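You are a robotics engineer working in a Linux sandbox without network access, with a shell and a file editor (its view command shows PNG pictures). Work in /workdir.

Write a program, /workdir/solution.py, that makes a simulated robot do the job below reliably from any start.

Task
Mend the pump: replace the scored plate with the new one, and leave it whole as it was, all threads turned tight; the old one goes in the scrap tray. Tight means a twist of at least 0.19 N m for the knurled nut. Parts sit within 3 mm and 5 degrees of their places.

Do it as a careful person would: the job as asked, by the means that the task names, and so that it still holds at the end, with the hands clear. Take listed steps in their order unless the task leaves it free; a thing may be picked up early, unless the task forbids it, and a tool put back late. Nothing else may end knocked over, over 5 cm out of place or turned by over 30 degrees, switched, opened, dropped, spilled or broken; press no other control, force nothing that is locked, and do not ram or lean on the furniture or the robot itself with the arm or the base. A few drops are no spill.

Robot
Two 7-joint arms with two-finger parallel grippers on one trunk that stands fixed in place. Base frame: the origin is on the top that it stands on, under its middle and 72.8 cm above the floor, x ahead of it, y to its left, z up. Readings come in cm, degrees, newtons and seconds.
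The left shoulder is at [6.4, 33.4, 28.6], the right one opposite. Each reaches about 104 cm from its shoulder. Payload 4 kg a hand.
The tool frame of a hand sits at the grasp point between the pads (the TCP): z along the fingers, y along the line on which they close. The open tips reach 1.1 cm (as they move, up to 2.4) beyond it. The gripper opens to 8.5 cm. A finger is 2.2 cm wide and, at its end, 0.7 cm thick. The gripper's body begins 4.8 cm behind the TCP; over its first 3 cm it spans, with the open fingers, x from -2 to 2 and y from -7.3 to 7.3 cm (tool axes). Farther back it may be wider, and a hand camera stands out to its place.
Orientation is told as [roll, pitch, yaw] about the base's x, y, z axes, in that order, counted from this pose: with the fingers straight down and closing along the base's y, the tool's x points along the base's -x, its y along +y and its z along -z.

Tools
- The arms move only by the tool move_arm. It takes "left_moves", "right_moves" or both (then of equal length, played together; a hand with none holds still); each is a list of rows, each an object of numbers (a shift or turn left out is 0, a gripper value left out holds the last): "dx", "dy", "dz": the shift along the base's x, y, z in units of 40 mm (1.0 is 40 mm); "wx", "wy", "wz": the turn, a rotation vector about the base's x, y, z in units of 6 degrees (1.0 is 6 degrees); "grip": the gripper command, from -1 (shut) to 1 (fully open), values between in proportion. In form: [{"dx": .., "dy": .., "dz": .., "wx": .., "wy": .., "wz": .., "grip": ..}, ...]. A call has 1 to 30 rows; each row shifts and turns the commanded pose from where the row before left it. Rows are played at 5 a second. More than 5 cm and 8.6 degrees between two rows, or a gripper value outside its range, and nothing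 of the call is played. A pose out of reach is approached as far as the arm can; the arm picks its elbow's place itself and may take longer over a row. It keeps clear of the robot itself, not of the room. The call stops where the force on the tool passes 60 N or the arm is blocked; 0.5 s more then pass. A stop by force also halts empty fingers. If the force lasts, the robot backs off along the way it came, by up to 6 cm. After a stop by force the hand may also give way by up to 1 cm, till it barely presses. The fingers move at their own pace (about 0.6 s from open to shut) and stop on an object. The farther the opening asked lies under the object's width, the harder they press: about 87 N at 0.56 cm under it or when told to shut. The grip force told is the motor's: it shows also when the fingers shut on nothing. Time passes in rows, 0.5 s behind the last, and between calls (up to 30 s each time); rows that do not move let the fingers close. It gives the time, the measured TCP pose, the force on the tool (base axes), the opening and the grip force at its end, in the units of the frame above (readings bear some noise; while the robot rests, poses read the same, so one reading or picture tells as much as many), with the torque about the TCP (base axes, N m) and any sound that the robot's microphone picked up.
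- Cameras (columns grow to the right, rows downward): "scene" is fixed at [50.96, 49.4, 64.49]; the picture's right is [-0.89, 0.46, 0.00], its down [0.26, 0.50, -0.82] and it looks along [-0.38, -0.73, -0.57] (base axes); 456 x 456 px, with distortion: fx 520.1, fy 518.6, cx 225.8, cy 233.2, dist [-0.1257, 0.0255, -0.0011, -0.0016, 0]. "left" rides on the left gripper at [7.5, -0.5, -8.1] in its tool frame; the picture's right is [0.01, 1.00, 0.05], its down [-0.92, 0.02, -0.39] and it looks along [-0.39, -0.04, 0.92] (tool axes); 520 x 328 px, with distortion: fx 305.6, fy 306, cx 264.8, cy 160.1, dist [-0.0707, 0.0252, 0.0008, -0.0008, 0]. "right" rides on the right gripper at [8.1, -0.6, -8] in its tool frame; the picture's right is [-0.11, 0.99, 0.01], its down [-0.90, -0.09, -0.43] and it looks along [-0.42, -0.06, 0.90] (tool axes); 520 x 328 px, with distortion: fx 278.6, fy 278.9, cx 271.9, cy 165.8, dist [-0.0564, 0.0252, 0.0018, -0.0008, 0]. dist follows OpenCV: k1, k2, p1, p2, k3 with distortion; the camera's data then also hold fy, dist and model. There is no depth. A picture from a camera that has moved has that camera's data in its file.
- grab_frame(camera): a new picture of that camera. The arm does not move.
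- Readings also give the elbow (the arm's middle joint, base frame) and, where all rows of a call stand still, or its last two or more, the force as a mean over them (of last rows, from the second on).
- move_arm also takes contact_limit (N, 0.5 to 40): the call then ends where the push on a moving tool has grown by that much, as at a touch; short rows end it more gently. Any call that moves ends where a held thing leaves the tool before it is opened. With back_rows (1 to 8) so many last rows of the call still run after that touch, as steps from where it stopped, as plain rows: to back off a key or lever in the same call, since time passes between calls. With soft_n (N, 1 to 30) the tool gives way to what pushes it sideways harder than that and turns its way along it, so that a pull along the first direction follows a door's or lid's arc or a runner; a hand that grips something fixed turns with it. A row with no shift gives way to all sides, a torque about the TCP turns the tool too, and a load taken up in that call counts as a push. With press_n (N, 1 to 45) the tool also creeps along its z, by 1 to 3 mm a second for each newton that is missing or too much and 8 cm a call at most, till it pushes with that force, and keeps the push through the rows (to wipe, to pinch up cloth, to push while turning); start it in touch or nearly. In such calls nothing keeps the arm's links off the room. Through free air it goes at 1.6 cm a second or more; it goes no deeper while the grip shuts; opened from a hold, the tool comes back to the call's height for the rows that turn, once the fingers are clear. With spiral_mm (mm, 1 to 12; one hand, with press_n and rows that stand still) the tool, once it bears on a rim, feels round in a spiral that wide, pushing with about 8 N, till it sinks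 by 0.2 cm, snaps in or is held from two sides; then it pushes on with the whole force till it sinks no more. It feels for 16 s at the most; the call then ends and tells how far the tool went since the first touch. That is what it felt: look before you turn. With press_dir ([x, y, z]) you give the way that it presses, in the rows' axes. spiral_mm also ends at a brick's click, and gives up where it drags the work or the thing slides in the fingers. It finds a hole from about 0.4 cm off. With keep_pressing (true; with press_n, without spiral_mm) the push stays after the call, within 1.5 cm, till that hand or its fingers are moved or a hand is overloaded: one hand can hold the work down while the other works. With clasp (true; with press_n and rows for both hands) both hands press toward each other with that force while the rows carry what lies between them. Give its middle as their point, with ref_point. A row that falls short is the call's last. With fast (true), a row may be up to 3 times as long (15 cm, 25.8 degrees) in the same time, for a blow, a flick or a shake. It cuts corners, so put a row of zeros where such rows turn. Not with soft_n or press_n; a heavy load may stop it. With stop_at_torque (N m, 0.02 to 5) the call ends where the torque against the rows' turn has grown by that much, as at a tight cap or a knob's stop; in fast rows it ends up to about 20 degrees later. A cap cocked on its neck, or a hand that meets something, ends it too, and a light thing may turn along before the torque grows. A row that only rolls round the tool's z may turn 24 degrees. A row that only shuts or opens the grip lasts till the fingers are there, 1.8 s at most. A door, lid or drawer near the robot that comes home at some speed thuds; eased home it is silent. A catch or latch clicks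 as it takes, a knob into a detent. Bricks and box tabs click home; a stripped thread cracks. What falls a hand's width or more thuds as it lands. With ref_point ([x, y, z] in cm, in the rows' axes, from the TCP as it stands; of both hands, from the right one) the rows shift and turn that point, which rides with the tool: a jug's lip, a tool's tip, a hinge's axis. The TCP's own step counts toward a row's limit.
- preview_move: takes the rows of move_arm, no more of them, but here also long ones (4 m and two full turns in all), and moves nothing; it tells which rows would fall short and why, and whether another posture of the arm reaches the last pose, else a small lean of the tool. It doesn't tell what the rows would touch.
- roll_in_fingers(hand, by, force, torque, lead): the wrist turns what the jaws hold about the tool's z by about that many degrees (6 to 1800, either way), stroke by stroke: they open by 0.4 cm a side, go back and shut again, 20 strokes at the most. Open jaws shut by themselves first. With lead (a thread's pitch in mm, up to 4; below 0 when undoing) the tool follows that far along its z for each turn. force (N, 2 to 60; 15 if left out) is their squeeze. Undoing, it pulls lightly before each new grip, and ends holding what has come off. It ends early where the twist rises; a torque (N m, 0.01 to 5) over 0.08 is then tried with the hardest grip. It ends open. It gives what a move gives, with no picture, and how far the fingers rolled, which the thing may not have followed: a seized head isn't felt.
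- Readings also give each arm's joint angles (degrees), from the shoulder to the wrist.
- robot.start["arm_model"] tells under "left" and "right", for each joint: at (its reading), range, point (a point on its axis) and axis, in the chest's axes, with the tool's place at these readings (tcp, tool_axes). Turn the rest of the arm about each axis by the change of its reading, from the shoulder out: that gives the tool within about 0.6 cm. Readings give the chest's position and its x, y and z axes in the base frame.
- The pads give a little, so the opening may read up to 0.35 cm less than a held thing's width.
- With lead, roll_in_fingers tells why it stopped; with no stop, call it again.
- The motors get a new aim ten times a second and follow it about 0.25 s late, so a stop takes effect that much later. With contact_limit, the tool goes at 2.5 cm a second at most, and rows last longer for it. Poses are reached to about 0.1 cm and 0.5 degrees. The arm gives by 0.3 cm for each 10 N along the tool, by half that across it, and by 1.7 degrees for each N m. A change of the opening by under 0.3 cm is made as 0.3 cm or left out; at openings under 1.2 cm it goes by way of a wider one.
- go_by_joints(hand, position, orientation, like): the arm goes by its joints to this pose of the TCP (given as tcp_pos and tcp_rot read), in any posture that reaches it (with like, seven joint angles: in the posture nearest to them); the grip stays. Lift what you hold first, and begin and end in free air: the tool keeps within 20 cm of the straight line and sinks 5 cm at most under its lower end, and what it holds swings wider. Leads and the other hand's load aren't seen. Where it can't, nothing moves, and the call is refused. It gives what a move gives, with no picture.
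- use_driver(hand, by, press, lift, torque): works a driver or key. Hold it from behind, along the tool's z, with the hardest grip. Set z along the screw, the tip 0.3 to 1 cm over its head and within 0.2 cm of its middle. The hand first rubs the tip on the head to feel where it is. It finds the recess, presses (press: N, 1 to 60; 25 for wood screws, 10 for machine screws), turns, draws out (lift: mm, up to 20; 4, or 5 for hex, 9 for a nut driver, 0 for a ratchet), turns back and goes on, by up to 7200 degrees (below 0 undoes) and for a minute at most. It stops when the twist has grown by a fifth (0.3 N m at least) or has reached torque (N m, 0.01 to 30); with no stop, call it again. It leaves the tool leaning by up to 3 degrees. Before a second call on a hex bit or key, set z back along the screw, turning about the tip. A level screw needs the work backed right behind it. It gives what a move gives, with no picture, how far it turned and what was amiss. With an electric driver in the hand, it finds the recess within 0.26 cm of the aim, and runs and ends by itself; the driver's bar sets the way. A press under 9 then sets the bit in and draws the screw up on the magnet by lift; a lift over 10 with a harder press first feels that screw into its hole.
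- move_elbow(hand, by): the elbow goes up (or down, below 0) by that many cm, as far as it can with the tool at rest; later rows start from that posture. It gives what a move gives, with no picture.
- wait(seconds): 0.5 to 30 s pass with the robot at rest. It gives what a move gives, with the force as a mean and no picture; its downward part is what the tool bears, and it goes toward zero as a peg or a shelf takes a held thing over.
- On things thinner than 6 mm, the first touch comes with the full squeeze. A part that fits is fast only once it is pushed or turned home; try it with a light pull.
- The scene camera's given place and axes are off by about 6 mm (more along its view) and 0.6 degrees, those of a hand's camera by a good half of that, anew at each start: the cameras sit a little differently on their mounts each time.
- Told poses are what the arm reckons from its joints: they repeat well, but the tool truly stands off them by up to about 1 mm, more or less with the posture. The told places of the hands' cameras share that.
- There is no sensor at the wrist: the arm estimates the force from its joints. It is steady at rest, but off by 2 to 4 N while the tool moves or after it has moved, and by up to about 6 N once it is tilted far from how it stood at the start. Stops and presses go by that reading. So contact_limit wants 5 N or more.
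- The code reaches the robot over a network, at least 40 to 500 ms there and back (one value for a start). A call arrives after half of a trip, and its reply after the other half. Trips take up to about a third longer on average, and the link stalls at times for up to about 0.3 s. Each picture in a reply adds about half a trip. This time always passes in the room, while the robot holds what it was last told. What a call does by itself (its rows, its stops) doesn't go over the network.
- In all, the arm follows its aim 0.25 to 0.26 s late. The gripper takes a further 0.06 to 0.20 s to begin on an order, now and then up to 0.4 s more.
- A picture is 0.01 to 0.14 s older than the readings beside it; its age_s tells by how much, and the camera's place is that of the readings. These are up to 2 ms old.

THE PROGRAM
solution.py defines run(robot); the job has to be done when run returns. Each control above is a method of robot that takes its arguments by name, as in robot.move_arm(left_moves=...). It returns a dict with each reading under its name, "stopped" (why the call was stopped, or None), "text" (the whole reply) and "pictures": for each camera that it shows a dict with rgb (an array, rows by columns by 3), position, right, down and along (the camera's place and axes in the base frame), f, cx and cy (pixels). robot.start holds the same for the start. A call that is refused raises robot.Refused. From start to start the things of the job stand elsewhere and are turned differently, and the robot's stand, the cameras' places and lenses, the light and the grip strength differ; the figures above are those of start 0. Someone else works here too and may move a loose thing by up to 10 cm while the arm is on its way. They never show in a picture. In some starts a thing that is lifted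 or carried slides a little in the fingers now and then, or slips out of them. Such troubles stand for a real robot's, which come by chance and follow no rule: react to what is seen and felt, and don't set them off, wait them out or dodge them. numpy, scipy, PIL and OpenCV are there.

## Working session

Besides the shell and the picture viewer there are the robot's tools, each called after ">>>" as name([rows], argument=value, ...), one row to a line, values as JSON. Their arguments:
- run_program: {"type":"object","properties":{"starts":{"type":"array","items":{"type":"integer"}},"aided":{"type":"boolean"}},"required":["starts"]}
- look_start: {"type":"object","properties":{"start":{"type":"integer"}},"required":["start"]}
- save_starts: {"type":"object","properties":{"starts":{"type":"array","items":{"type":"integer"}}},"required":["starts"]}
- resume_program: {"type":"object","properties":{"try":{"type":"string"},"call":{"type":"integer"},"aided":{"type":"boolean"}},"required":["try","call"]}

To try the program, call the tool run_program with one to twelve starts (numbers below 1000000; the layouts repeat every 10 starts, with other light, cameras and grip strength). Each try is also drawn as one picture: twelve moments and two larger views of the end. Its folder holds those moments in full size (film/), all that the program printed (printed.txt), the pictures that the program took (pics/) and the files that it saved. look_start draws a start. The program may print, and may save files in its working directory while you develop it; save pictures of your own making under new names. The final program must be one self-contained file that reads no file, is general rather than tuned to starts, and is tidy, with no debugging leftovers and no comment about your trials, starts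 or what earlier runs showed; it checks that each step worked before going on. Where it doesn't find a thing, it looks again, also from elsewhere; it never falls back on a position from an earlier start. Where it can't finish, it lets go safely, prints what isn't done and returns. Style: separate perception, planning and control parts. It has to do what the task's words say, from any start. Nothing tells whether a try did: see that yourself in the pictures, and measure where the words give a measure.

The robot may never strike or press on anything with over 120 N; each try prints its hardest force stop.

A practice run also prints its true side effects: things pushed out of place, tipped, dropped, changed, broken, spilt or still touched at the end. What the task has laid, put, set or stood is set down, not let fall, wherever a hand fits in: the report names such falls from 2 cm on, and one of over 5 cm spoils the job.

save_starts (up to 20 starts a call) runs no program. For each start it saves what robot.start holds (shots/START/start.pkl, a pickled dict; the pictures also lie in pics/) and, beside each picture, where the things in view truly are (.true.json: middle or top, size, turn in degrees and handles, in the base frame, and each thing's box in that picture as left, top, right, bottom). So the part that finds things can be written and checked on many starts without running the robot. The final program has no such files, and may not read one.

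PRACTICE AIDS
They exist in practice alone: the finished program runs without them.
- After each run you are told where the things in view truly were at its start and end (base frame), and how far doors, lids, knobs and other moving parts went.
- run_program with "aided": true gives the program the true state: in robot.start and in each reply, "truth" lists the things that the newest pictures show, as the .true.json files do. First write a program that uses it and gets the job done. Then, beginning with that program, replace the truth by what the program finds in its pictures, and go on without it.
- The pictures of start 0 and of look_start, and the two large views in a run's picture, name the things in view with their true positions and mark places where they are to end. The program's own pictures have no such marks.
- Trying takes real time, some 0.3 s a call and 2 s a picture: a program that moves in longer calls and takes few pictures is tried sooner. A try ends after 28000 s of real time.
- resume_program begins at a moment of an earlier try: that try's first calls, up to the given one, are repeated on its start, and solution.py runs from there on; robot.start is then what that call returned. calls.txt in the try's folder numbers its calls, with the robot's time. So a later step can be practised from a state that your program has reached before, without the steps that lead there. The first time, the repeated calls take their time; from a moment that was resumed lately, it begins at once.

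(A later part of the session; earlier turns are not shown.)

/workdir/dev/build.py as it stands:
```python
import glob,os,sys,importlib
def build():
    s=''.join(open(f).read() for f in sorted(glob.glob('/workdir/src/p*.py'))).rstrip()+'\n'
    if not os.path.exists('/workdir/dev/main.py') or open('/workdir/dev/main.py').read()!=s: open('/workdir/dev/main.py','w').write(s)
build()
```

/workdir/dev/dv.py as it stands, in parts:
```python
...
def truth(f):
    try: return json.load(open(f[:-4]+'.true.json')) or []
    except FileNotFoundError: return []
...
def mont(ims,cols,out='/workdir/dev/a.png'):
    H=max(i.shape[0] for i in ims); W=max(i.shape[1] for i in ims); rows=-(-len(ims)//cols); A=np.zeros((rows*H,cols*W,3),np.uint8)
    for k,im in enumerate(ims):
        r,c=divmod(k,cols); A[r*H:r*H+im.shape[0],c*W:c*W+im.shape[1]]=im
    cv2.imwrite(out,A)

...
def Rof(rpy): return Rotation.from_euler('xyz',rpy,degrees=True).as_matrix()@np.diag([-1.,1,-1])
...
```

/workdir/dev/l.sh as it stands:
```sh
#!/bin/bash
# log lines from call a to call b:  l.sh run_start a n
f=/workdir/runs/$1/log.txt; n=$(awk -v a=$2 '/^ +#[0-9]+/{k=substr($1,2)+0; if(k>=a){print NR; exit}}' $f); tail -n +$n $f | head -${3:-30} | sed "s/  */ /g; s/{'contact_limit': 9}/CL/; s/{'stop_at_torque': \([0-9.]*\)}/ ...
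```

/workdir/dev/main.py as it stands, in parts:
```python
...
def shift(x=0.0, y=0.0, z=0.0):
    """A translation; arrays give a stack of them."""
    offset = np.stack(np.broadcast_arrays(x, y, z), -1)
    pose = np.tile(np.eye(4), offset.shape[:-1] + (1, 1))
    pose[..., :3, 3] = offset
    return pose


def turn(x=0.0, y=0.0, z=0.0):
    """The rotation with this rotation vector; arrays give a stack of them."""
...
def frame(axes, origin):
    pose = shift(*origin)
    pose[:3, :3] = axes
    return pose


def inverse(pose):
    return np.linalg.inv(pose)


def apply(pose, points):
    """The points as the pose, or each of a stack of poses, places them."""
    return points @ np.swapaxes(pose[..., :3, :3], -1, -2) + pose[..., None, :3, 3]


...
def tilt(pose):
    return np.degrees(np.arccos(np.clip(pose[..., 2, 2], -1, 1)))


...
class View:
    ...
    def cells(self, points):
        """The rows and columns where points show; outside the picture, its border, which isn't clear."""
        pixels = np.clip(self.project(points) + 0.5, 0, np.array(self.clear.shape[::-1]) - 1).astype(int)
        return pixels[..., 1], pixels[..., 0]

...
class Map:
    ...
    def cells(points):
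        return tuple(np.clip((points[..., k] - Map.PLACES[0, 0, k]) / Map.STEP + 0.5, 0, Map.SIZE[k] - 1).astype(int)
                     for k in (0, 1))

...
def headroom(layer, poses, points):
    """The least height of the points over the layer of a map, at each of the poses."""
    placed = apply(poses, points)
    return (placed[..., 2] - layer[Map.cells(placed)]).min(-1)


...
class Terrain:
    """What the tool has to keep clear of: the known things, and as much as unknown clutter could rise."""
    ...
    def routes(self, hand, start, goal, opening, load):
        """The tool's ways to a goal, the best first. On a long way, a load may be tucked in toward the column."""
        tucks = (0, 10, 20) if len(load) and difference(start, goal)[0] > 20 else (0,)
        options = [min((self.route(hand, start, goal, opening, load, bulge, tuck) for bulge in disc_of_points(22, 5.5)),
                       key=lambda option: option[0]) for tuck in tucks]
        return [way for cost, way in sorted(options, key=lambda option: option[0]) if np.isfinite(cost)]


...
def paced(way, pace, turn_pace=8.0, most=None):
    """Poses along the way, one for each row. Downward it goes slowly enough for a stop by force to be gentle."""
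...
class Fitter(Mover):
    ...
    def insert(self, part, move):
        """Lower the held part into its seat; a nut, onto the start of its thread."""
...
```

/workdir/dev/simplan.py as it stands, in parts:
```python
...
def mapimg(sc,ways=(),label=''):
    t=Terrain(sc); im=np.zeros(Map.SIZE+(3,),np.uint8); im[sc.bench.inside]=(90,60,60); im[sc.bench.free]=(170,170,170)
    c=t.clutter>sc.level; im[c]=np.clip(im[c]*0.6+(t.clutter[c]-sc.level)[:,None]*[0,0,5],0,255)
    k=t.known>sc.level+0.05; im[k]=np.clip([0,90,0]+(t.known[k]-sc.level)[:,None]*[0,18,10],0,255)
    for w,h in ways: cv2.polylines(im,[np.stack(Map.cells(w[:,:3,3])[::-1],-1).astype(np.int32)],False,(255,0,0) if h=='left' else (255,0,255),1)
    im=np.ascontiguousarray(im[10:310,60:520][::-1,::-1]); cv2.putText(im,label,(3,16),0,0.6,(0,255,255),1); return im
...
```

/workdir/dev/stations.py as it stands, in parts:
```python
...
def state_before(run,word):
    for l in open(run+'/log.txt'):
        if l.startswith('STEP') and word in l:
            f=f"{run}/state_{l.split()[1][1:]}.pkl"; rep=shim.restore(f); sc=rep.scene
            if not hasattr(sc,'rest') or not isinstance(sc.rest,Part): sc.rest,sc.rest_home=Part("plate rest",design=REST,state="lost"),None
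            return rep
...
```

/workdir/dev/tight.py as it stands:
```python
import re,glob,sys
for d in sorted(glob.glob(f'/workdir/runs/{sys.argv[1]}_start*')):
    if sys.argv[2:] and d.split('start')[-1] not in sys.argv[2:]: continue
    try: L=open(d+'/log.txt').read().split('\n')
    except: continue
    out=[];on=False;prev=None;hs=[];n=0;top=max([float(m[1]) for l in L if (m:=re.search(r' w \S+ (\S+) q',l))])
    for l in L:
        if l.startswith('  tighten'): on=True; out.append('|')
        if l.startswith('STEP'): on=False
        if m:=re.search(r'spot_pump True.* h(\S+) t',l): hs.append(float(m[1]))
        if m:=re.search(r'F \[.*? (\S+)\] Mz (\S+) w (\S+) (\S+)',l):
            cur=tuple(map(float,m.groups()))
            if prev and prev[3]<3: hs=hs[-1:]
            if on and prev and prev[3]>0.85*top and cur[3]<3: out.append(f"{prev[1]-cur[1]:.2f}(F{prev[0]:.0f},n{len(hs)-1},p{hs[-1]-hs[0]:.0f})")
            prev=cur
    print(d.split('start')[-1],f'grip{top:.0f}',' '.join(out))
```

```bash
cd /workdir && bash dev/l.sh 036_start440 418 32 190; echo ....; bash dev/l.sh 036_start440 552 34 190
```

```text
 #419 910.9 l 13 [20.07 -22.4 11.27] [-0.2 14.9 94.3] F [0 -0 1] Mz -0.04 w 5.15 0.1 q [58 41 -27 93 25 37 -9] 
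 #420 912.5 l 2 [20.09 -22.41 11.29] [-0.2 14.9 94.3] F [0 -0 1] Mz -0.02 w 8.24 0.0 q [58 41 -27 93 25 37 -9] 
 469 spot_pump True 0.67/0.76/0.76x2 (20.10,-22.89,-0.86 h94.0 t0.0) ERR [0 0.01 -0.05] yaw -0.0 tt 0 0.1s
 469 spot cover True 0.75/0.75/0.75x1 seated (20.10,-22.88,5.58 h94.0 t0.0) rise -0.01 ERR [-0 0.02 -0.04] yaw -0.0 tt 0 0.0s
 #422 914.3 l 2 [20.12 -22.53 11.28] [0.2 15.2 93.9] F [-1 2 1] Mz 0.01 w 8.24 0.0 q [57 41 -27 93 25 36 -8] 
 #423 915.4 l 2 [20.02 -22.4 11.3 ] [-0.2 14.9 93.8] F [-1 1 2] Mz -0.02 w 8.24 0.1 q [58 41 -27 93 25 37 -9] 
 #424 916.6 l 2 [20.09 -22.47 11.32] [-0.2 14.9 93.8] F [-2 2 1] Mz 0.07 w 8.24 0.2 q [58 41 -27 93 25 37 -9] 
 #425 919.2 l 9 CL [20.03 -22.5 7.79] [0.1 15.1 94.2] F [-1 0 1] Mz 0.09 w 8.24 0.1 q [59 44 -24 94 27 32 -10] 
 474 spot_pump True 0.72/0.74/0.74x2 (20.12,-22.87,-0.85 h93.9 t0.0) ERR [0.02 0.03 -0.04] yaw -0.1 tt 0 0.1s
 474 spot cover True 0.79/0.79/0.79x1 seated (20.11,-22.86,5.58 h94.0 t0.0) rise -0.01 ERR [0.01 0.04 -0.04] yaw -0.0 tt 0 0.0s
 #427 921.0 l 2 [20.1 -22.42 7.82] [0.1 15.1 94.2] F [-1 -0 2] Mz -0.02 w 8.24 0.1 q [59 44 -24 95 27 32 -10] 
 #428 922.6 l 2 [20.08 -22.43 7.83] [0.1 15.1 94.1] F [-0 1 3] Mz 0.01 w 5.76 25.8 q [59 44 -24 95 27 32 -10] 
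 #429 924.6 l 14 CL [20.11 -22.44 10.36] [0.1 15.2 94.1] F [-1 1 -0] Mz 0.05 w 5.29 0.1 q [58 42 -26 94 26 35 -9] STOP stopped in row 7 (left hand): the held thing left the tool; 
MISHAP #429 a part slipped out of the fingers
Trying anew, as a part slipped out of the fingers.
 recover
 #430 927.4 l wait {'seconds': 2.0} [20.11 -22.44 10.36] [0 15.2 94.1] F [-1 1 -0] Mz 0.04 w 5.29 0.2 q [58 42 -26 94 26 35 -9] 
 #431 928.8 l 2 [20.11 -22.43 10.35] [0 15.2 94.1] F [-1 1 -0] Mz 0.04 w 6.48 0.1 q [58 42 -26 94 26 35 -9] 
 look_at_pump
 look_at [20.12 -22.87 3.66] 28 None
 #432 930.3 l move_elbow {'by': 15} [20.13 -22.43 10.35] [0 15.1 94.1] F [0 1 2] Mz 0.06 w 6.48 0.1 q [62 40 -18 94 16 34 -2] ['left hand out of reach, approached as far as the arm can']
 #434 932.5 l 5 [19.51 -24.94 20.98] [0.1 0.2 90 ] F [0 -0 1] Mz 0.09 w 6.48 0.1 q [73 44 -9 60 6 76 10] 
 #435 934.1 l 2 [19.51 -24.94 20.95] [0.1 0.2 90 ] F [0 -0 1] Mz 0.08 w 8.53 0.1 q [73 44 -8 60 6 76 10] 
 484 spot_pump True 0.52/0.66/0.66x2 (20.13,-22.88,-0.86 h94.0 t0.0) ERR [0.03 0.02 -0.06] yaw -0.0 tt 0 0.1s
 look_at [20.14 -22.88 6.17] 22
 #438 937.0 l 5 [19.84 -22.68 17.9 ] [-0.3 -0.1 90 ] F [-0 1 1] Mz -0.06 w 8.53 0.2 q [72 42 -9 69 6 70 10] 
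 488 spot_pump True 0.54/0.65/0.65x2 (20.12,-22.86,-0.86 h94.0 t0.0) ERR [0.02 0.04 -0.05] yaw -0.0 tt 0 0.1s
 488 spot cover True 0.71/0.71/0.71x1 seated (20.15,-22.84,5.59 h94.0 t0.0) rise 0.00 ERR [-0.05 -0.04 -0.03] yaw -0.0 tt 0 0.0s
 plan move cover bench Move(32,left,bench,(24.00,-43.00,-0.86 h94.0 t0.0)) 0.5s
 pick cover Move(32,left,bench,(24.00,-43.00,-0.86 h94.0 t0.0))
 close_on cover (0.42,-0.00,2.22 h-0.0 t165.0)
 #441 940.7 l 7 [20.19 -22.41 11.23] [0.1 15.1 93.8] F [-1 1 2] Mz 0.13 w 8.53 0.0 q [68 38 -10 94 5 34 8] 
....
 #552 1122.1 r 2 [20.06 -21.25 8.62] [-0.2 -20.3 -85.5] F [-4 -3 1] Mz 0.15 w 7.31 0.1 q [29 29 -40 138 38 46 -7] 
 #553 1124.5 r 8 CL [19.95 -21.26 5.25] [0.1 -20.1 -85.7] F [-2 -2 2] Mz 0.42 w 7.31 0.1 q [34 34 -34 140 47 40 -16] 
 606 spot_pump True 0.62/0.62/0.57x2 (20.15,-22.88,-0.81 h94.2 t0.0) ERR [0.05 0.02 -0 ] yaw 0.2 tt 0 0.1s
 606 spot scored plate True 0.78/0.78/0.78x1 seated (20.16,-22.88,2.75 h94.2 t0.0) rise 0.00 ERR [0.06 0.02 -0.03] yaw 0.2 tt 0 0.0s
 #555 1126.2 r 2 [20.11 -21.25 5.16] [0.1 -20 -85.7] F [-2 -2 1] Mz 0.29 w 7.31 0.1 q [34 35 -34 140 47 40 -16] 
 #556 1127.4 r 2 [19.98 -21.26 5.15] [0.1 -20 -86.2] F [-1 -2 1] Mz 0.27 w 7.31 0.1 q [34 35 -34 140 47 40 -16] 
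 #557 1128.6 r 2 [20.05 -21.35 5.17] [-0.3 -19.7 -85.6] F [-1 -2 1] Mz 0.15 w 7.31 0.1 q [33 34 -34 140 47 39 -15] 
 #558 1130.7 r 2 [20.07 -21.25 5.24] [-0.2 -20 -85.7] F [-2 -1 1] Mz 0.16 w 4.9 30.6 q [34 34 -34 140 47 40 -15] 
 #559 1135.3 r 19 CL [20.08 -21.26 12.27] [-0.1 -19.9 -85.7] F [-0 -2 -4] Mz 0.03 w 4.9 30.8 q [23 22 -44 136 30 52 2] 
 612 spot_held scored plate True 0.83/0.83/0.26x13 held (20.21,-22.90,9.77 h94.2 t0.4) ERR [0.01 -0 -0.01] yaw 0.2 tt 1 0.1s
 plan move scored plate tray Move(6,right,tray,(3.76,-57.53,-0.51 h-121.3 t0.0)) 0.1s
 put scored plate Move(6,right,tray,(3.76,-57.53,-0.51 h-121.3 t0.0))
 set_down scored plate Move(6,right,tray,(3.76,-57.53,-0.51 h-121.3 t0.0))
 #561 1137.4 r move_elbow {'by': 15} [20.07 -21.28 12.26] [-0.1 -20 -85.7] F [-2 -3 -3] Mz 0.04 w 4.82 29.9 q [30 20 -36 136 27 50 7] ['right hand out of reach, approached as far as the arm 
 #563 1144.9 r 30 [19.64 -58.3 6.23] [-0.6 -18.7 106.9] F [-3 -1 -5] Mz -0.12 w 4.9 30.5 q [-59 34 8 118 -10 47 2] 
 #564 1147.7 r 10 [2.87 -58.98 6.4 ] [-0.2 -20.2 59 ] F [-0 -2 -3] Mz -0.12 w 4.9 30.0 q [-89 34 21 123 -22 48 5] 
 617 spot_held scored plate False 0.02/0.06/0.05x31 held (3.72,-57.56,3.90 h-121.2 t0.1) ERR [0.13 0.34 1.02] yaw 1.8 tt 30 0.3s
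MISHAP #565 the scored plate isn't to be seen in the fingers
Trying anew, as the scored plate isn't to be seen in the fingers.
 recover
 look_at_pump
 look_at [20.15 -22.88 3.7 ] 28 None
 #567 1156.0 r 30 [31.15 -33.32 6.82] [0.5 0 60 ] F [-2 -2 -4] Mz -0.12 w 4.9 29.9 q [18 23 25 141 -27 21 -89] HEARD thud 
 #568 1158.1 r 7 [31.14 -31.53 17.37] [0.1 0 59.9] F [-1 -1 -4] Mz 0.03 w 4.9 29.5 q [38 4 38 132 -3 45 -118] 
 622 spot_pump True 0.70/0.70/0.70x2 (20.15,-22.89,-0.81 h94.2 t0.0) 0.1s
 plan move scored plate tray Move(6,right,tray,(3.76,-57.53,-0.51 h-121.3 t0.0)) 0.1s
 put scored plate Move(6,right,tray,(3.76,-57.53,-0.51 h-121.3 t0.0))
 set_down scored plate Move(6,right,tray,(3.76,-57.53,-0.51 h-121.3 t0.0))
 #570 1159.8 r move_elbow {'by': 15} [31.14 -31.54 17.35] [0.1 0 60 ] F [-1 -1 -4] Mz 0.0 w 4.9 29.2 q [38 4 38 132 -3 45 -118] ['right hand out of reach, approached as far as the arm can']
 #572 1167.2 r 30 [14.99 -65.41 4.62] [6.9 -13 58.2] F [-1 -0 -2] Mz 0.1 w 4.9 29.3 q [-62 39 23 114 -23 47 -20] 
 #573 1169.8 r 9 [2.91 -58.91 6.4 ] [-0.4 -20.2 58.6] F [-2 -1 -3] Mz 0.05 w 4.82 29.5 q [-88 34 23 123 -23 48 7] 
 627 spot_held scored plate False 0.05/0.07/0.06x31 held (3.78,-57.50,3.90 h-121.6 t0.2) 0.3s
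MISHAP #574 the scored plate isn't to be seen in the fingers
Trying anew, as the scored plate isn't to be seen in the fingers.
```

```bash
cd /workdir && cat dev/dv.py | head -60; ls runs/036_start440/pics | sed -n '1,3p'; ls runs/036_start440/pics | grep -E "^(612|617|622)"; grep STEP runs/036_start440/log.txt | tail -3
```

```text
import sys; sys.path.insert(0,'/workdir/dev')
import build, main as M, numpy as np, cv2, json, glob, time, os
from main import *
from types import SimpleNamespace as NS
np.set_printoptions(precision=3,suppress=True,linewidth=170)
def pic(f):
    c=json.load(open(f[:-4]+'.json')); c['rgb']=cv2.imread(f)[...,::-1].copy(); return c
def truth(f):
    try: return json.load(open(f[:-4]+'.true.json')) or []
    except FileNotFoundError: return []
def tpose(t,h=None):
    return shift(*t['centre'][:2],t['centre'][2]-(h or t['size'][2])/2)@turn(z=t['yaw'])
def draw(view,items,around=(),sc=2,label=''):
    im=cv2.resize(view.picture['rgb'][...,::-1],None,fx=sc,fy=sc,interpolation=cv2.INTER_CUBIC).copy()
    cs,_=cv2.findContours(view.clear,cv2.RETR_LIST,cv2.CHAIN_APPROX_SIMPLE); cv2.drawContours(im,[(c*sc).astype(np.int32) for c in cs],-1,(255,128,0),1)
    for shape,pose in items:
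        e=view.edges_of(shape,pose,[t for t in around if t.shape is not shape])
        if not len(e): continue
        p=view.project(apply(pose,e)); o=view.edge_offsets(p,1.5)
        for (u,v),d in zip(p[:,0],o): cv2.circle(im,(int((u+.5)*sc*16-8),int((v+.5)*sc*16-8)),12,(0,255,0) if abs(d)<0.8 else (0,0,255),-1,cv2.LINE_AA,4)
    cv2.putText(im,label,(3,16),0,0.6,(0,255,255),1); return im
def crop(im,view,shape,pose,sc=2,size=480):
    p=view.project(apply(pose,shape.corners))*sc; c=(p.min(0)+p.max(0))/2; r=int(min(400,(p.max(0)-p.min(0)).max()/2*1.2+5))
    return cv2.resize(cv2.getRectSubPix(im,(2*r,2*r),tuple(map(float,np.clip(c,0,np.array(im.shape[1::-1])-1)))),(size,size),interpolation=cv2.INTER_AREA)
def mont(ims,cols,out='/workdir/dev/a.png'):
    H=max(i.shape[0] for i in ims); W=max(i.shape[1] for i in ims); rows=-(-len(ims)//cols); A=np.zeros((rows*H,cols*W,3),np.uint8)
    for k,im in enumerate(ims):
        r,c=divmod(k,cols); A[r*H:r*H+im.shape[0],c*W:c*W+im.shape[1]]=im
    cv2.imwrite(out,A)

import pickle
def Rof(rpy): return Rotation.from_euler('xyz',rpy,degrees=True).as_matrix()@np.diag([-1.,1,-1])
def load(run,opening=8.5,start=None):
    """views of an old run; the camera's place in the tool comes from the start's readings"""
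    fs=sorted(glob.glob(run+'/pics/*.png')); out=[]
    st=pickle.load(open(f'shots/{start}/start.pkl','rb')) if start is not None else None
    for cam in ('left','right','scene'):
        ps=[(f,pic(f)) for f in fs if cam in f.split('/')[-1]]
        if not ps: continue
        W=white_of([p for f,p in ps])
        if cam!='scene':
            if st: X=inverse(View(st['pictures'][cam],W).pose)@frame(Rof(st[cam+'_tcp_rot']),st[cam+'_tcp_pos'])
            else: c=View(ps[0][1],W).pose; X=inverse(c)@frame(Rof([0,0,0]),c[:3,3]+[8,0,-8.3])
        for f,p in ps:
            v=View(p,W) if cam=='scene' else View(p,W,tool=View(p,W).pose@X,opening=opening); v.f=f; v.cam=cam; out.append(v)
    return sorted(out,key=lambda v:v.f)

import shim
def view(run,f):
    if isinstance(f,int): f=glob.glob(f'{run}/pics/{f:03d}_*.png')[0]
    elif '/' not in f: f=f'{run}/pics/{f}'
    if os.path.exists(f[:-4]+'.pk'):
        w,c,t,o=pickle.load(open(f[:-4]+'.pk','rb'))
        if w is None:
            cam=f[:-4].split('_')[-1]; w=white_of([View(pic(g),None,c,*pickle.load(open(g[:-4]+'.pk','rb'))[2:]) for g in sorted(glob.glob(f'{run}/pics/*_{cam}.png')) if os.path.exists(g[:-4]+'.pk')][:4])
        v=View(pic(f),w,c,t,o); v.tool=t
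    else: v=View(pic(f)); v.white=white_of([v])
    v.f=f; return v
def seen(run):
    out=[]
000_left.json
000_left.png
000_right.json
612_right.json
612_right.pk
612_right.png
612_right.true.json
617_right.json
617_right.pk
617_right.png
617_right.true.json
622_right.json
622_right.pk
622_right.png
STEP #537 t=1093 real=2590,314MB scrap scored plate
STEP #616 t=1204 real=2728,314MB bring scored plate bench
STEP #624 t=1217 real=2742,314MB withdraw
```

```bash
cd /workdir; cat > /tmp/v1.py <<'EOF'
import sys; sys.path.insert(0,'/workdir/dev')
from stations import *
run='runs/036_start440'
rep=state_before(run,'scrap'); sc=rep.scene; p=sc.parts['scored plate']
sc.level=-0.81
def T(p,r): return frame(Rof(r),p)
a=T([20.07,-21.28,12.26],[-0.1,-20,-85.7]); b=T([2.87,-58.98,6.4],[-0.2,-20.2,59])
p.pose=shift(20.21,-22.9,9.77)@turn(z=94.2); p.state='held'; load=apply(inverse(a)@p.pose,p.shape.hull)
t=Terrain(sc); ws=t.routes('right',a,b,4.9,load); w=ws[0]
print('load z',apply(p.pose,p.shape.hull)[:,2].min(),apply(p.pose,p.shape.hull)[:,2].max(),len(load))
for q in paced(w,2.0):
    L=apply(q,load); print(q[:3,3].round(1),round(float(tilt(q@FINGERS_DOWN))),'plate tilt',round(float(tilt(q@inverse(a)@p.pose))),'head',round(float(headroom(t.known,q,load)),1),'trunk',TO_TRUNK[Map.cells(L)].min().round(1))
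ims=[cv2.imread(f'{run}/pics/{k}_right.png') for k in (612,617,622)]+[simplan.mapimg(sc,[(w,'right')])]
mont(ims,2)
for k in (612,617): print(k,[(x['name'],np.round(x['centre'],1),x['yaw']) for x in truth(f'{run}/pics/{k}_right.png') if 'centre' in x])
EOF
python /tmp/v1.py
```

```text
load z 9.77 9.77 32
[ 20.1 -21.3  12.3] 20 plate tilt 0 head 1.6 trunk 7.8
[ 21.5 -22.7  12.2] 20 plate tilt 0 head 1.6 trunk 8.1
[ 22.8 -24.1  12.2] 20 plate tilt 0 head 5.0 trunk 8.4
[ 24.1 -25.6  12.2] 19 plate tilt 1 head 1.5 trunk 8.8
[ 25.3 -27.2  12.2] 19 plate tilt 1 head 7.0 trunk 9.0
[ 25.6 -27.6  11.3] 19 plate tilt 1 head 6.1 trunk 9.4
[ 25.7 -27.7  10.1] 19 plate tilt 1 head 4.9 trunk 9.4
[ 25.7 -27.7   8.9] 19 plate tilt 1 head 3.7 trunk 9.4
[ 25.7 -27.8   7.8] 19 plate tilt 1 head 2.5 trunk 9.4
[ 25.9 -28.1   6.8] 19 plate tilt 1 head 1.5 trunk 9.4
[ 27.  -29.7   6.7] 19 plate tilt 1 head 3.6 trunk 10.1
[ 27.6 -30.7   5.9] 19 plate tilt 1 head 2.8 trunk 10.2
[ 28.  -31.2   4.9] 19 plate tilt 1 head 1.8 trunk 10.2
[ 28.7 -32.6   4.6] 19 plate tilt 1 head 1.6 trunk 10.7
[ 29.5 -34.4   4.5] 19 plate tilt 2 head 1.5 trunk 11.3
[ 30.3 -36.2   4.5] 18 plate tilt 2 head 1.5 trunk 11.8
[ 30.9 -38.1   4.5] 18 plate tilt 2 head 1.5 trunk 12.1
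[ 31.3 -40.    4.5] 18 plate tilt 2 head 1.5 trunk 12.6
[ 31.5 -42.    4.5] 18 plate tilt 2 head 1.5 trunk 13.2
[ 31.6 -44.    4.5] 18 plate tilt 2 head 1.5 trunk 13.7
[ 31.4 -45.9   4.6] 18 plate tilt 2 head 1.5 trunk 14.5
[ 31.  -47.8   4.6] 18 plate tilt 2 head 1.5 trunk 14.7
[ 30.3 -49.6   4.6] 18 plate tilt 2 head 1.5 trunk 15.2
[ 29.4 -51.3   4.6] 18 plate tilt 2 head 1.5 trunk 15.6
[ 28.3 -52.9   4.5] 18 plate tilt 2 head 1.5 trunk 15.8
[ 26.9 -54.3   4.5] 18 plate tilt 2 head 1.5 trunk 15.7
[ 25.4 -55.5   4.5] 18 plate tilt 2 head 1.5 trunk 15.7
[ 23.7 -56.6   4.5] 18 plate tilt 2 head 1.6 trunk 15.3
[ 21.9 -57.5   4.5] 19 plate tilt 1 head 2.5 trunk 14.8
[ 20.1 -58.2   4.5] 19 plate tilt 1 head 2.6 trunk 14.6
[ 19.7 -58.3   6.2] 19 plate tilt 1 head 4.3 trunk 14.5
[ 18.2 -58.7   6.8] 19 plate tilt 1 head 4.9 trunk 14.3
[ 16.3 -59.2   6.8] 19 plate tilt 1 head 1.5 trunk 13.9
[ 14.4 -59.4   6.7] 19 plate tilt 1 head 1.5 trunk 13.7
[ 12.4 -59.6   6.7] 19 plate tilt 1 head 1.5 trunk 13.5
[ 10.4 -59.7   6.7] 20 plate tilt 1 head 1.5 trunk 13.3
[  8.4 -59.6   6.6] 20 plate tilt 0 head 1.5 trunk 12.7
[  6.5 -59.5   6.6] 20 plate tilt 0 head 1.5 trunk 12.5
[  4.5 -59.2   6.6] 20 plate tilt 0 head 4.6 trunk 12.4
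[  2.9 -59.    6.4] 20 plate tilt 0 head 4.4 trunk 12.4
612 [('new plate', array([12.1,  4.6,  1. ]), 94.0), ('gear case', array([26. , -3.1, -0.1]), 124.0), ('drive gear', array([18., -9.,  2.]), 64.0), ('idler gear', array([12. , -9.1,  0.8]), 142.0), ('seal plate', array([28. , 13.1, -0.5]), 139.0), ('pump cover', array([ 24. , -43.1,  -0.3]), 94.0), ('shaft coupling', array([ 30. , -19.1,   0.8]), 154.0), ('knurled nut', array([ 30. , -24.9,  -0.1]), 38.0), ('knurled nut', array([ 10. , -19.1,  -0.1]), -30.0), ('scored plate', array([ 20.2, -22.9,  10.1]), 94.0), ('pump base', array([ 20.1, -22.9,   3.7]), 94.0), ('plate rest', array([10.6,  7.6, -0.1]), 117.0), ('pump leaflet', array([-17.8, -22.9,  12.5]), 88.0), ('scrap tray', array([  3.7, -57.5,   0.8]), 59.0)]
617 [('new plate', array([12.1,  4.6,  1. ]), 94.0), ('gear case', array([26. , -3.1, -0.1]), 124.0), ('drive gear', array([18., -9.,  2.]), 64.0), ('idler gear', array([12. , -9.1,  0.8]), 142.0), ('seal plate', array([28. , 13.1, -0.5]), 139.0), ('pump cover', array([ 22. , -57.6,  -0.3]), 85.0), ('shaft coupling', array([ 30. , -19.1,   0.8]), 154.0), ('knurled nut', array([ 30. , -24.9,  -0.1]), 38.0), ('knurled nut', array([ 10. , -19.1,  -0.1]), -30.0), ('scored plate', array([  3.6, -57.9,   3.2]), -123.0), ('scrap tray', array([ -4.5, -56.1,   0.8]), 76.0), ('pump base', array([ 20.1, -22.9,   3.7]), 94.0), ('pump leaflet', array([-17.8, -22.9,  12.5]), 88.0)]
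```

View /workdir/dev/a.png

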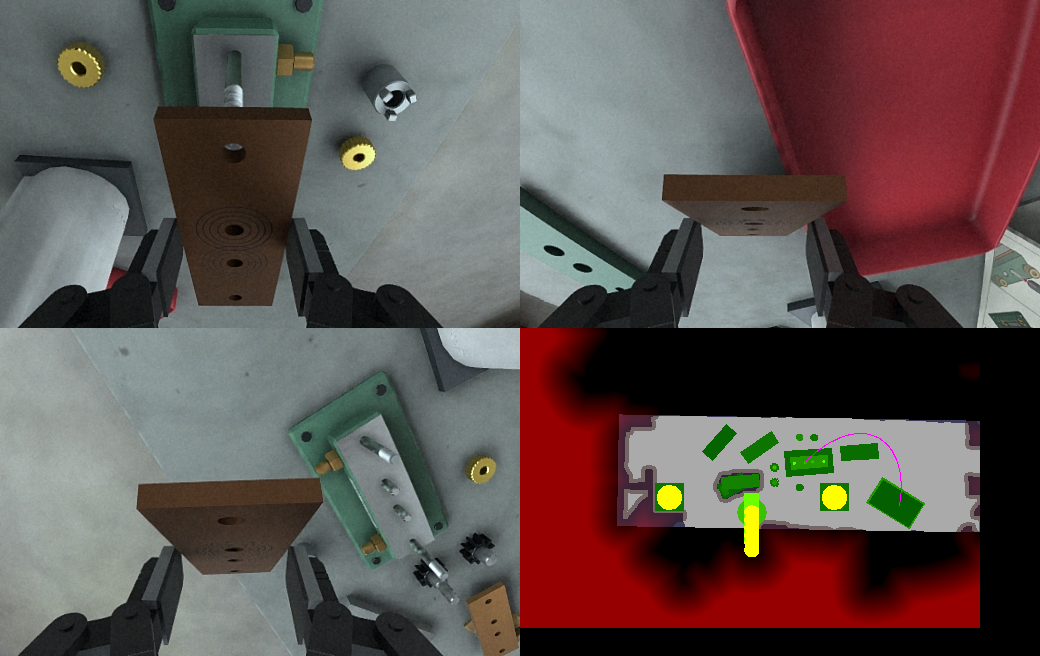

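```bash
cd /workdir; cat > /tmp/sw.py <<'EOF'
import glob,re
n=0
for f in sorted(glob.glob('runs/0[23]*_start*/log.txt')):
    last=None; elbow=False
    for l in open(f):
        if l.startswith(' close_on'): last=None
        if 'move_elbow' in l: elbow=True
        m=re.match(r' (\d+) spot_held (scored plate|new plate|cover|seal plate|gear case) (\w+).* t([\d.]+)\).*tt (\d+)',l)
        if m:
            t=int(m[5])
            if last is not None:
                n+=1
                if abs(t-last)>=4 and last<6: print(f[5:-8],m[1],m[2],m[3],last,'->',t,'est',m[4],'elbow' if elbow else '')
            last=t; elbow=False
print(n)
EOF
python /tmp/sw.py; python dev/tight.py 036 | cut -c1-200
```

```text
0
440 grip51 
441 grip94 | 0.00(F5,n24,p-0) 0.17(F8,n15,p-5) 0.24(F16,n2,p-12) 0.52(F35,n1,p-6) | 0.00(F32,n24,p0) 0.82(F31,n17,p-0)
442 grip97 | -0.01(F6,n18,p0) 0.72(F6,n16,p-0) | 0.00(F8,n24,p0) 0.61(F5,n15,p0)
443 grip76 | 0.02(F6,n24,p0) 0.65(F6,n11,p0) | 0.02(F7,n18,p-0) 0.58(F10,n14,p-0)
444 grip51 
445 grip56 | 0.01(F6,n15,p-0) 0.09(F7,n14,p-4) 0.21(F19,n2,p-6) 0.40(F26,n1,p-1) 0.25(F22,n1,p-0) 0.13(F20,n1,p-0) 0.09(F15,n2,p-0) 0.15(F10,n3,p-4) | 0.22(F11,n2,p-7) 0.12(F19,n1,p0) 0.20(F12,n3,p-8)
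446 grip68 | 0.04(F8,n24,p0) 0.61(F9,n9,p0) | 0.01(F7,n16,p0) 0.06(F7,n16,p-0) 0.73(F7,n6,p-0)
447 grip65 | 0.00(F4,n18,p-0) 0.63(F9,n18,p0) | 0.06(F6,n24,p0) 0.25(F3,n19,p0) 0.44(F4,n7,p-9)
448 grip88 | 0.08(F10,n24,p0) 0.35(F10,n5,p0) 0.62(F9,n1,p0) | 0.06(F8,n24,p0) 0.63(F10,n9,p-0)
449 grip64 | -0.17(F5,n24,p0) 0.38(F4,n5,p0) 0.62(F13,n1,p-0) | -0.03(F7,n23,p0) 0.00(F9,n23,p0) 0.78(F10,n5,p-4)
450 grip50 | 0.01(F6,n18,p0) 0.35(F4,n13,p-0) 0.30(F3,n5,p0) 0.23(F4,n5,p0) 0.27(F3,n5,p0) 0.33(F2,n5,p-0) | 0.01(F5,n24,p0) 0.39(F2,n19,p0) 0.26(F3,n4,p0) 0.12(F1,n7,p-0) 0.16(F2,n7,p-0) 0.15(F2,n5,p
455 grip44 | 0.00(F7,n10,p0) 0.01(F7,n10,p0) 0.01(F6,n10,p-0) 0.48(F7,n10,p-0) | 0.04(F9,n24,p-0) 0.53(F7,n12,p0)
```

```bash
cd /workdir && bash dev/l.sh 036_start444 626 40 175
```

```text
 #628 1064.8 l 18 [18.83 -14.04 12.8 ] [0 -5.1 102 ] F [0 3 1] Mz -0.11 w 5.28 25.3 q [64 40 -18 87 13 61 -8] 
 681 spot_held seal plate True 0.36/0.36/0.10x31 held (18.79,-13.85,10.65 h101.8 t0.2) ERR [-0.01 -0.05 0.01] yaw -0.2 tt 0 0.2s
 681 shows_pump True 0.52/0.52/0.52x1 (18.83,-13.85,-0.45 h101.7 t0.0) ERR [0.03 0.05 -0 ] yaw -0.3 tt 0 0.1s
 #630 1066.6 l 4 CL [18.89 -14.01 11.65] [0 -5.2 102 ] F [0 0 1] Mz 0.03 w 5.28 24.4 q [64 40 -18 88 13 59 -8] 
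 #631 1069.2 l 12 CL [18.89 -14.06 8.7 ] [0.4 -4.9 101.9] F [1 3 3] Mz -0.01 w 5.28 24.4 q [64 43 -17 89 14 55 -8] STOP stopped in row 10 (left hand): force 
 #632 1070.4 l 5 CL [18.89 -14.09 8.7 ] [0.4 -4.9 101.9] F [1 1 3] Mz -0.05 w 5.28 25.1 q [64 43 -17 89 14 55 -8] STOP stopped in row 3 (left hand): force 
 #633 1074.4 l 17 [18.9 -14.07 8.42] [0.5 -5.2 101.8] F [-2 1 2] Mz 0.08 w 5.28 24.8 q [64 43 -17 89 14 55 -8] 
 #634 1075.7 l 4 CL [18.86 -14.02 7.33] [0 -4.9 101.9] F [-4 -0 4] Mz 0.07 w 5.28 24.9 q [65 44 -17 90 15 53 -9] 
 #635 1076.9 l 2 [18.86 -14.02 7.32] [0 -4.9 101.9] F [-1 1 3] Mz -0.07 w 7.71 0.0 q [65 44 -17 90 15 53 -9] 
 #636 1078.3 l 4 [18.9 -13.96 10.85] [0 -4.9 101.9] F [0 1 0] Mz -0.13 w 7.71 0.1 q [64 41 -18 88 14 58 -8] 
 689 spot_pump True 0.61/0.61/0.59x2 (18.81,-13.88,-0.46 h101.7 t0.0) ERR [0.01 0.02 -0.01] yaw -0.3 tt 0 0.1s
 689 spot seal plate False 0.30/0.30/0.27x6 loose (18.82,-13.83,5.18 h101.7 t0.2) ERR [0.02 -0.03 -0.07] yaw -0.3 tt 0 0.2s
MISHAP #637 the seal plate isn't where it was
Trying anew, as the seal plate isn't where it was.
 recover
 look_at [18.82 -13.83 5.43] 22
 #639 1080.2 l 4 [19.9 -15.34 16.55] [-0.2 0 104.8] F [-2 1 1] Mz -0.12 w 7.71 0.0 q [63 35 -18 87 12 60 -9] 
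 #640 1081.6 l 2 [19.9 -15.34 16.54] [-0.2 0 104.8] F [-1 1 1] Mz -0.11 w 8.53 0.1 q [63 35 -18 87 12 60 -9] 
 693 match_pump 0.39 (18.83,-13.85,-0.45 h101.6 t0.0) 1.5s
 693 spot_pump True 0.39/0.58/0.58x17 (18.83,-13.86,-0.45 h101.6 t0.0) ERR [0.03 0.04 -0.01] yaw -0.4 tt 0 1.9s
 693 spot seal plate False 0.30/0.31/0.27x6 lost (18.82,-13.83,5.18 h101.7 t0.2) ERR [0.02 -0.03 -0.07] yaw -0.3 tt 0 0.1s
 find seal plate
 look_at [18.82 -13.83 5.18] 30 None
 #643 1085.5 l 5 [20.94 -18.78 23.33] [0.1 -0.1 104.8] F [1 0 -0] Mz -0.03 w 8.53 0.2 q [64 36 -19 72 11 74 -7] 
 697 locate seal plate 1 22 | 0.25 (18.87,-13.81,5.12 h101.8 t0.0) ERR [0.07 -0.01 -0.12] yaw -0.2 tt 0 14s
 look_at [18.82 -13.83 5.18] 30 -189.69
 #646 1103.6 l 16 [13.47 -13.3 23.39] [0.1 -0.2 -14.9] F [-0 -1 2] Mz -0.13 w 8.53 0.0 q [50 34 -50 86 27 72 91] 
 look_at [18.82 -13.83 5.18] 30 -74.69
 #648 1105.6 l move_elbow {'by': 15} [13.47 -13.31 23.4 ] [0.1 -0.2 -14.8] F [-2 2 -1] Mz -0.11 w 8.53 0.1 q [69 27 -18 87 9 68 106] ['left hand out of reach, approached as fa
 #650 1109.6 l 16 [21.07 -18.87 23.46] [-0.1 0.2 105.1] F [-2 3 -1] Mz -0.04 w 8.53 0.0 q [80 34 11 72 -6 74 6] 
 look_at [18.82 -13.83 5.18] 30 40.31
 #653 1113.6 l 16 [21.92 -9.34 23.39] [0.1 -0.2 -134.9] F [0 -0 -1] Mz -0.13 w 8.53 0.2 q [97 26 42 92 -19 68 -96] 
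 707 locate seal plate 4 22 | 0.38 (20.03,-35.49,3.48 h110.1 t6.5) ERR [1.23 -21.72 -1.77] yaw 8.1 tt 0 | 0.30 (18.87,-13.79,5.12 h101.8 t0.0) ERR [0.07 0.01 -0.13] yaw -0.2 t
 look_at [20.03 -35.52 3.73] 21 None
 #655 1144.9 l move_elbow {'by': 15} [21.94 -9.35 23.39] [0 -0.1 -135 ] F [0 2 2] Mz -0.07 w 8.53 0.1 q [91 25 32 92 -14 67 -101] ['left hand out of reach, approached as far a
 #657 1147.9 l 11 [20.49 -34.27 13.94] [-0.2 0 -135 ] F [-2 -0 2] Mz 0.01 w 8.53 0.1 q [84 64 26 32 -23 87 -115] 
 712 locate seal plate 1 1.5 | 0.29 (22.46,-37.47,2.54 h99.6 t19.6) ERR [3.62 -23.75 -2.72] yaw -2.4 tt 0 | 0.21 (23.41,-35.40,7.27 h23.8 t90.0) ERR [4.46 -21.82 1.77] yaw -78
 look_at [20.03 -35.52 3.73] 21 -193.43
 #659 1155.0 l move_elbow {'by': 15} [20.52 -34.25 13.97] [-0.1 0 -135 ] F [-2 0 0] Mz -0.11 w 8.53 0.0 q [81 63 13 32 -12 86 -119] ['left hand out of reach, approached as far
 #661 1161.7 l 30 [21.46 -33.47 13.97] [-13.5 10.6 -8.4] F [-0 1 1] Mz -0.05 w 8.53 0.0 q [57 59 -35 53 16 66 107] 
```

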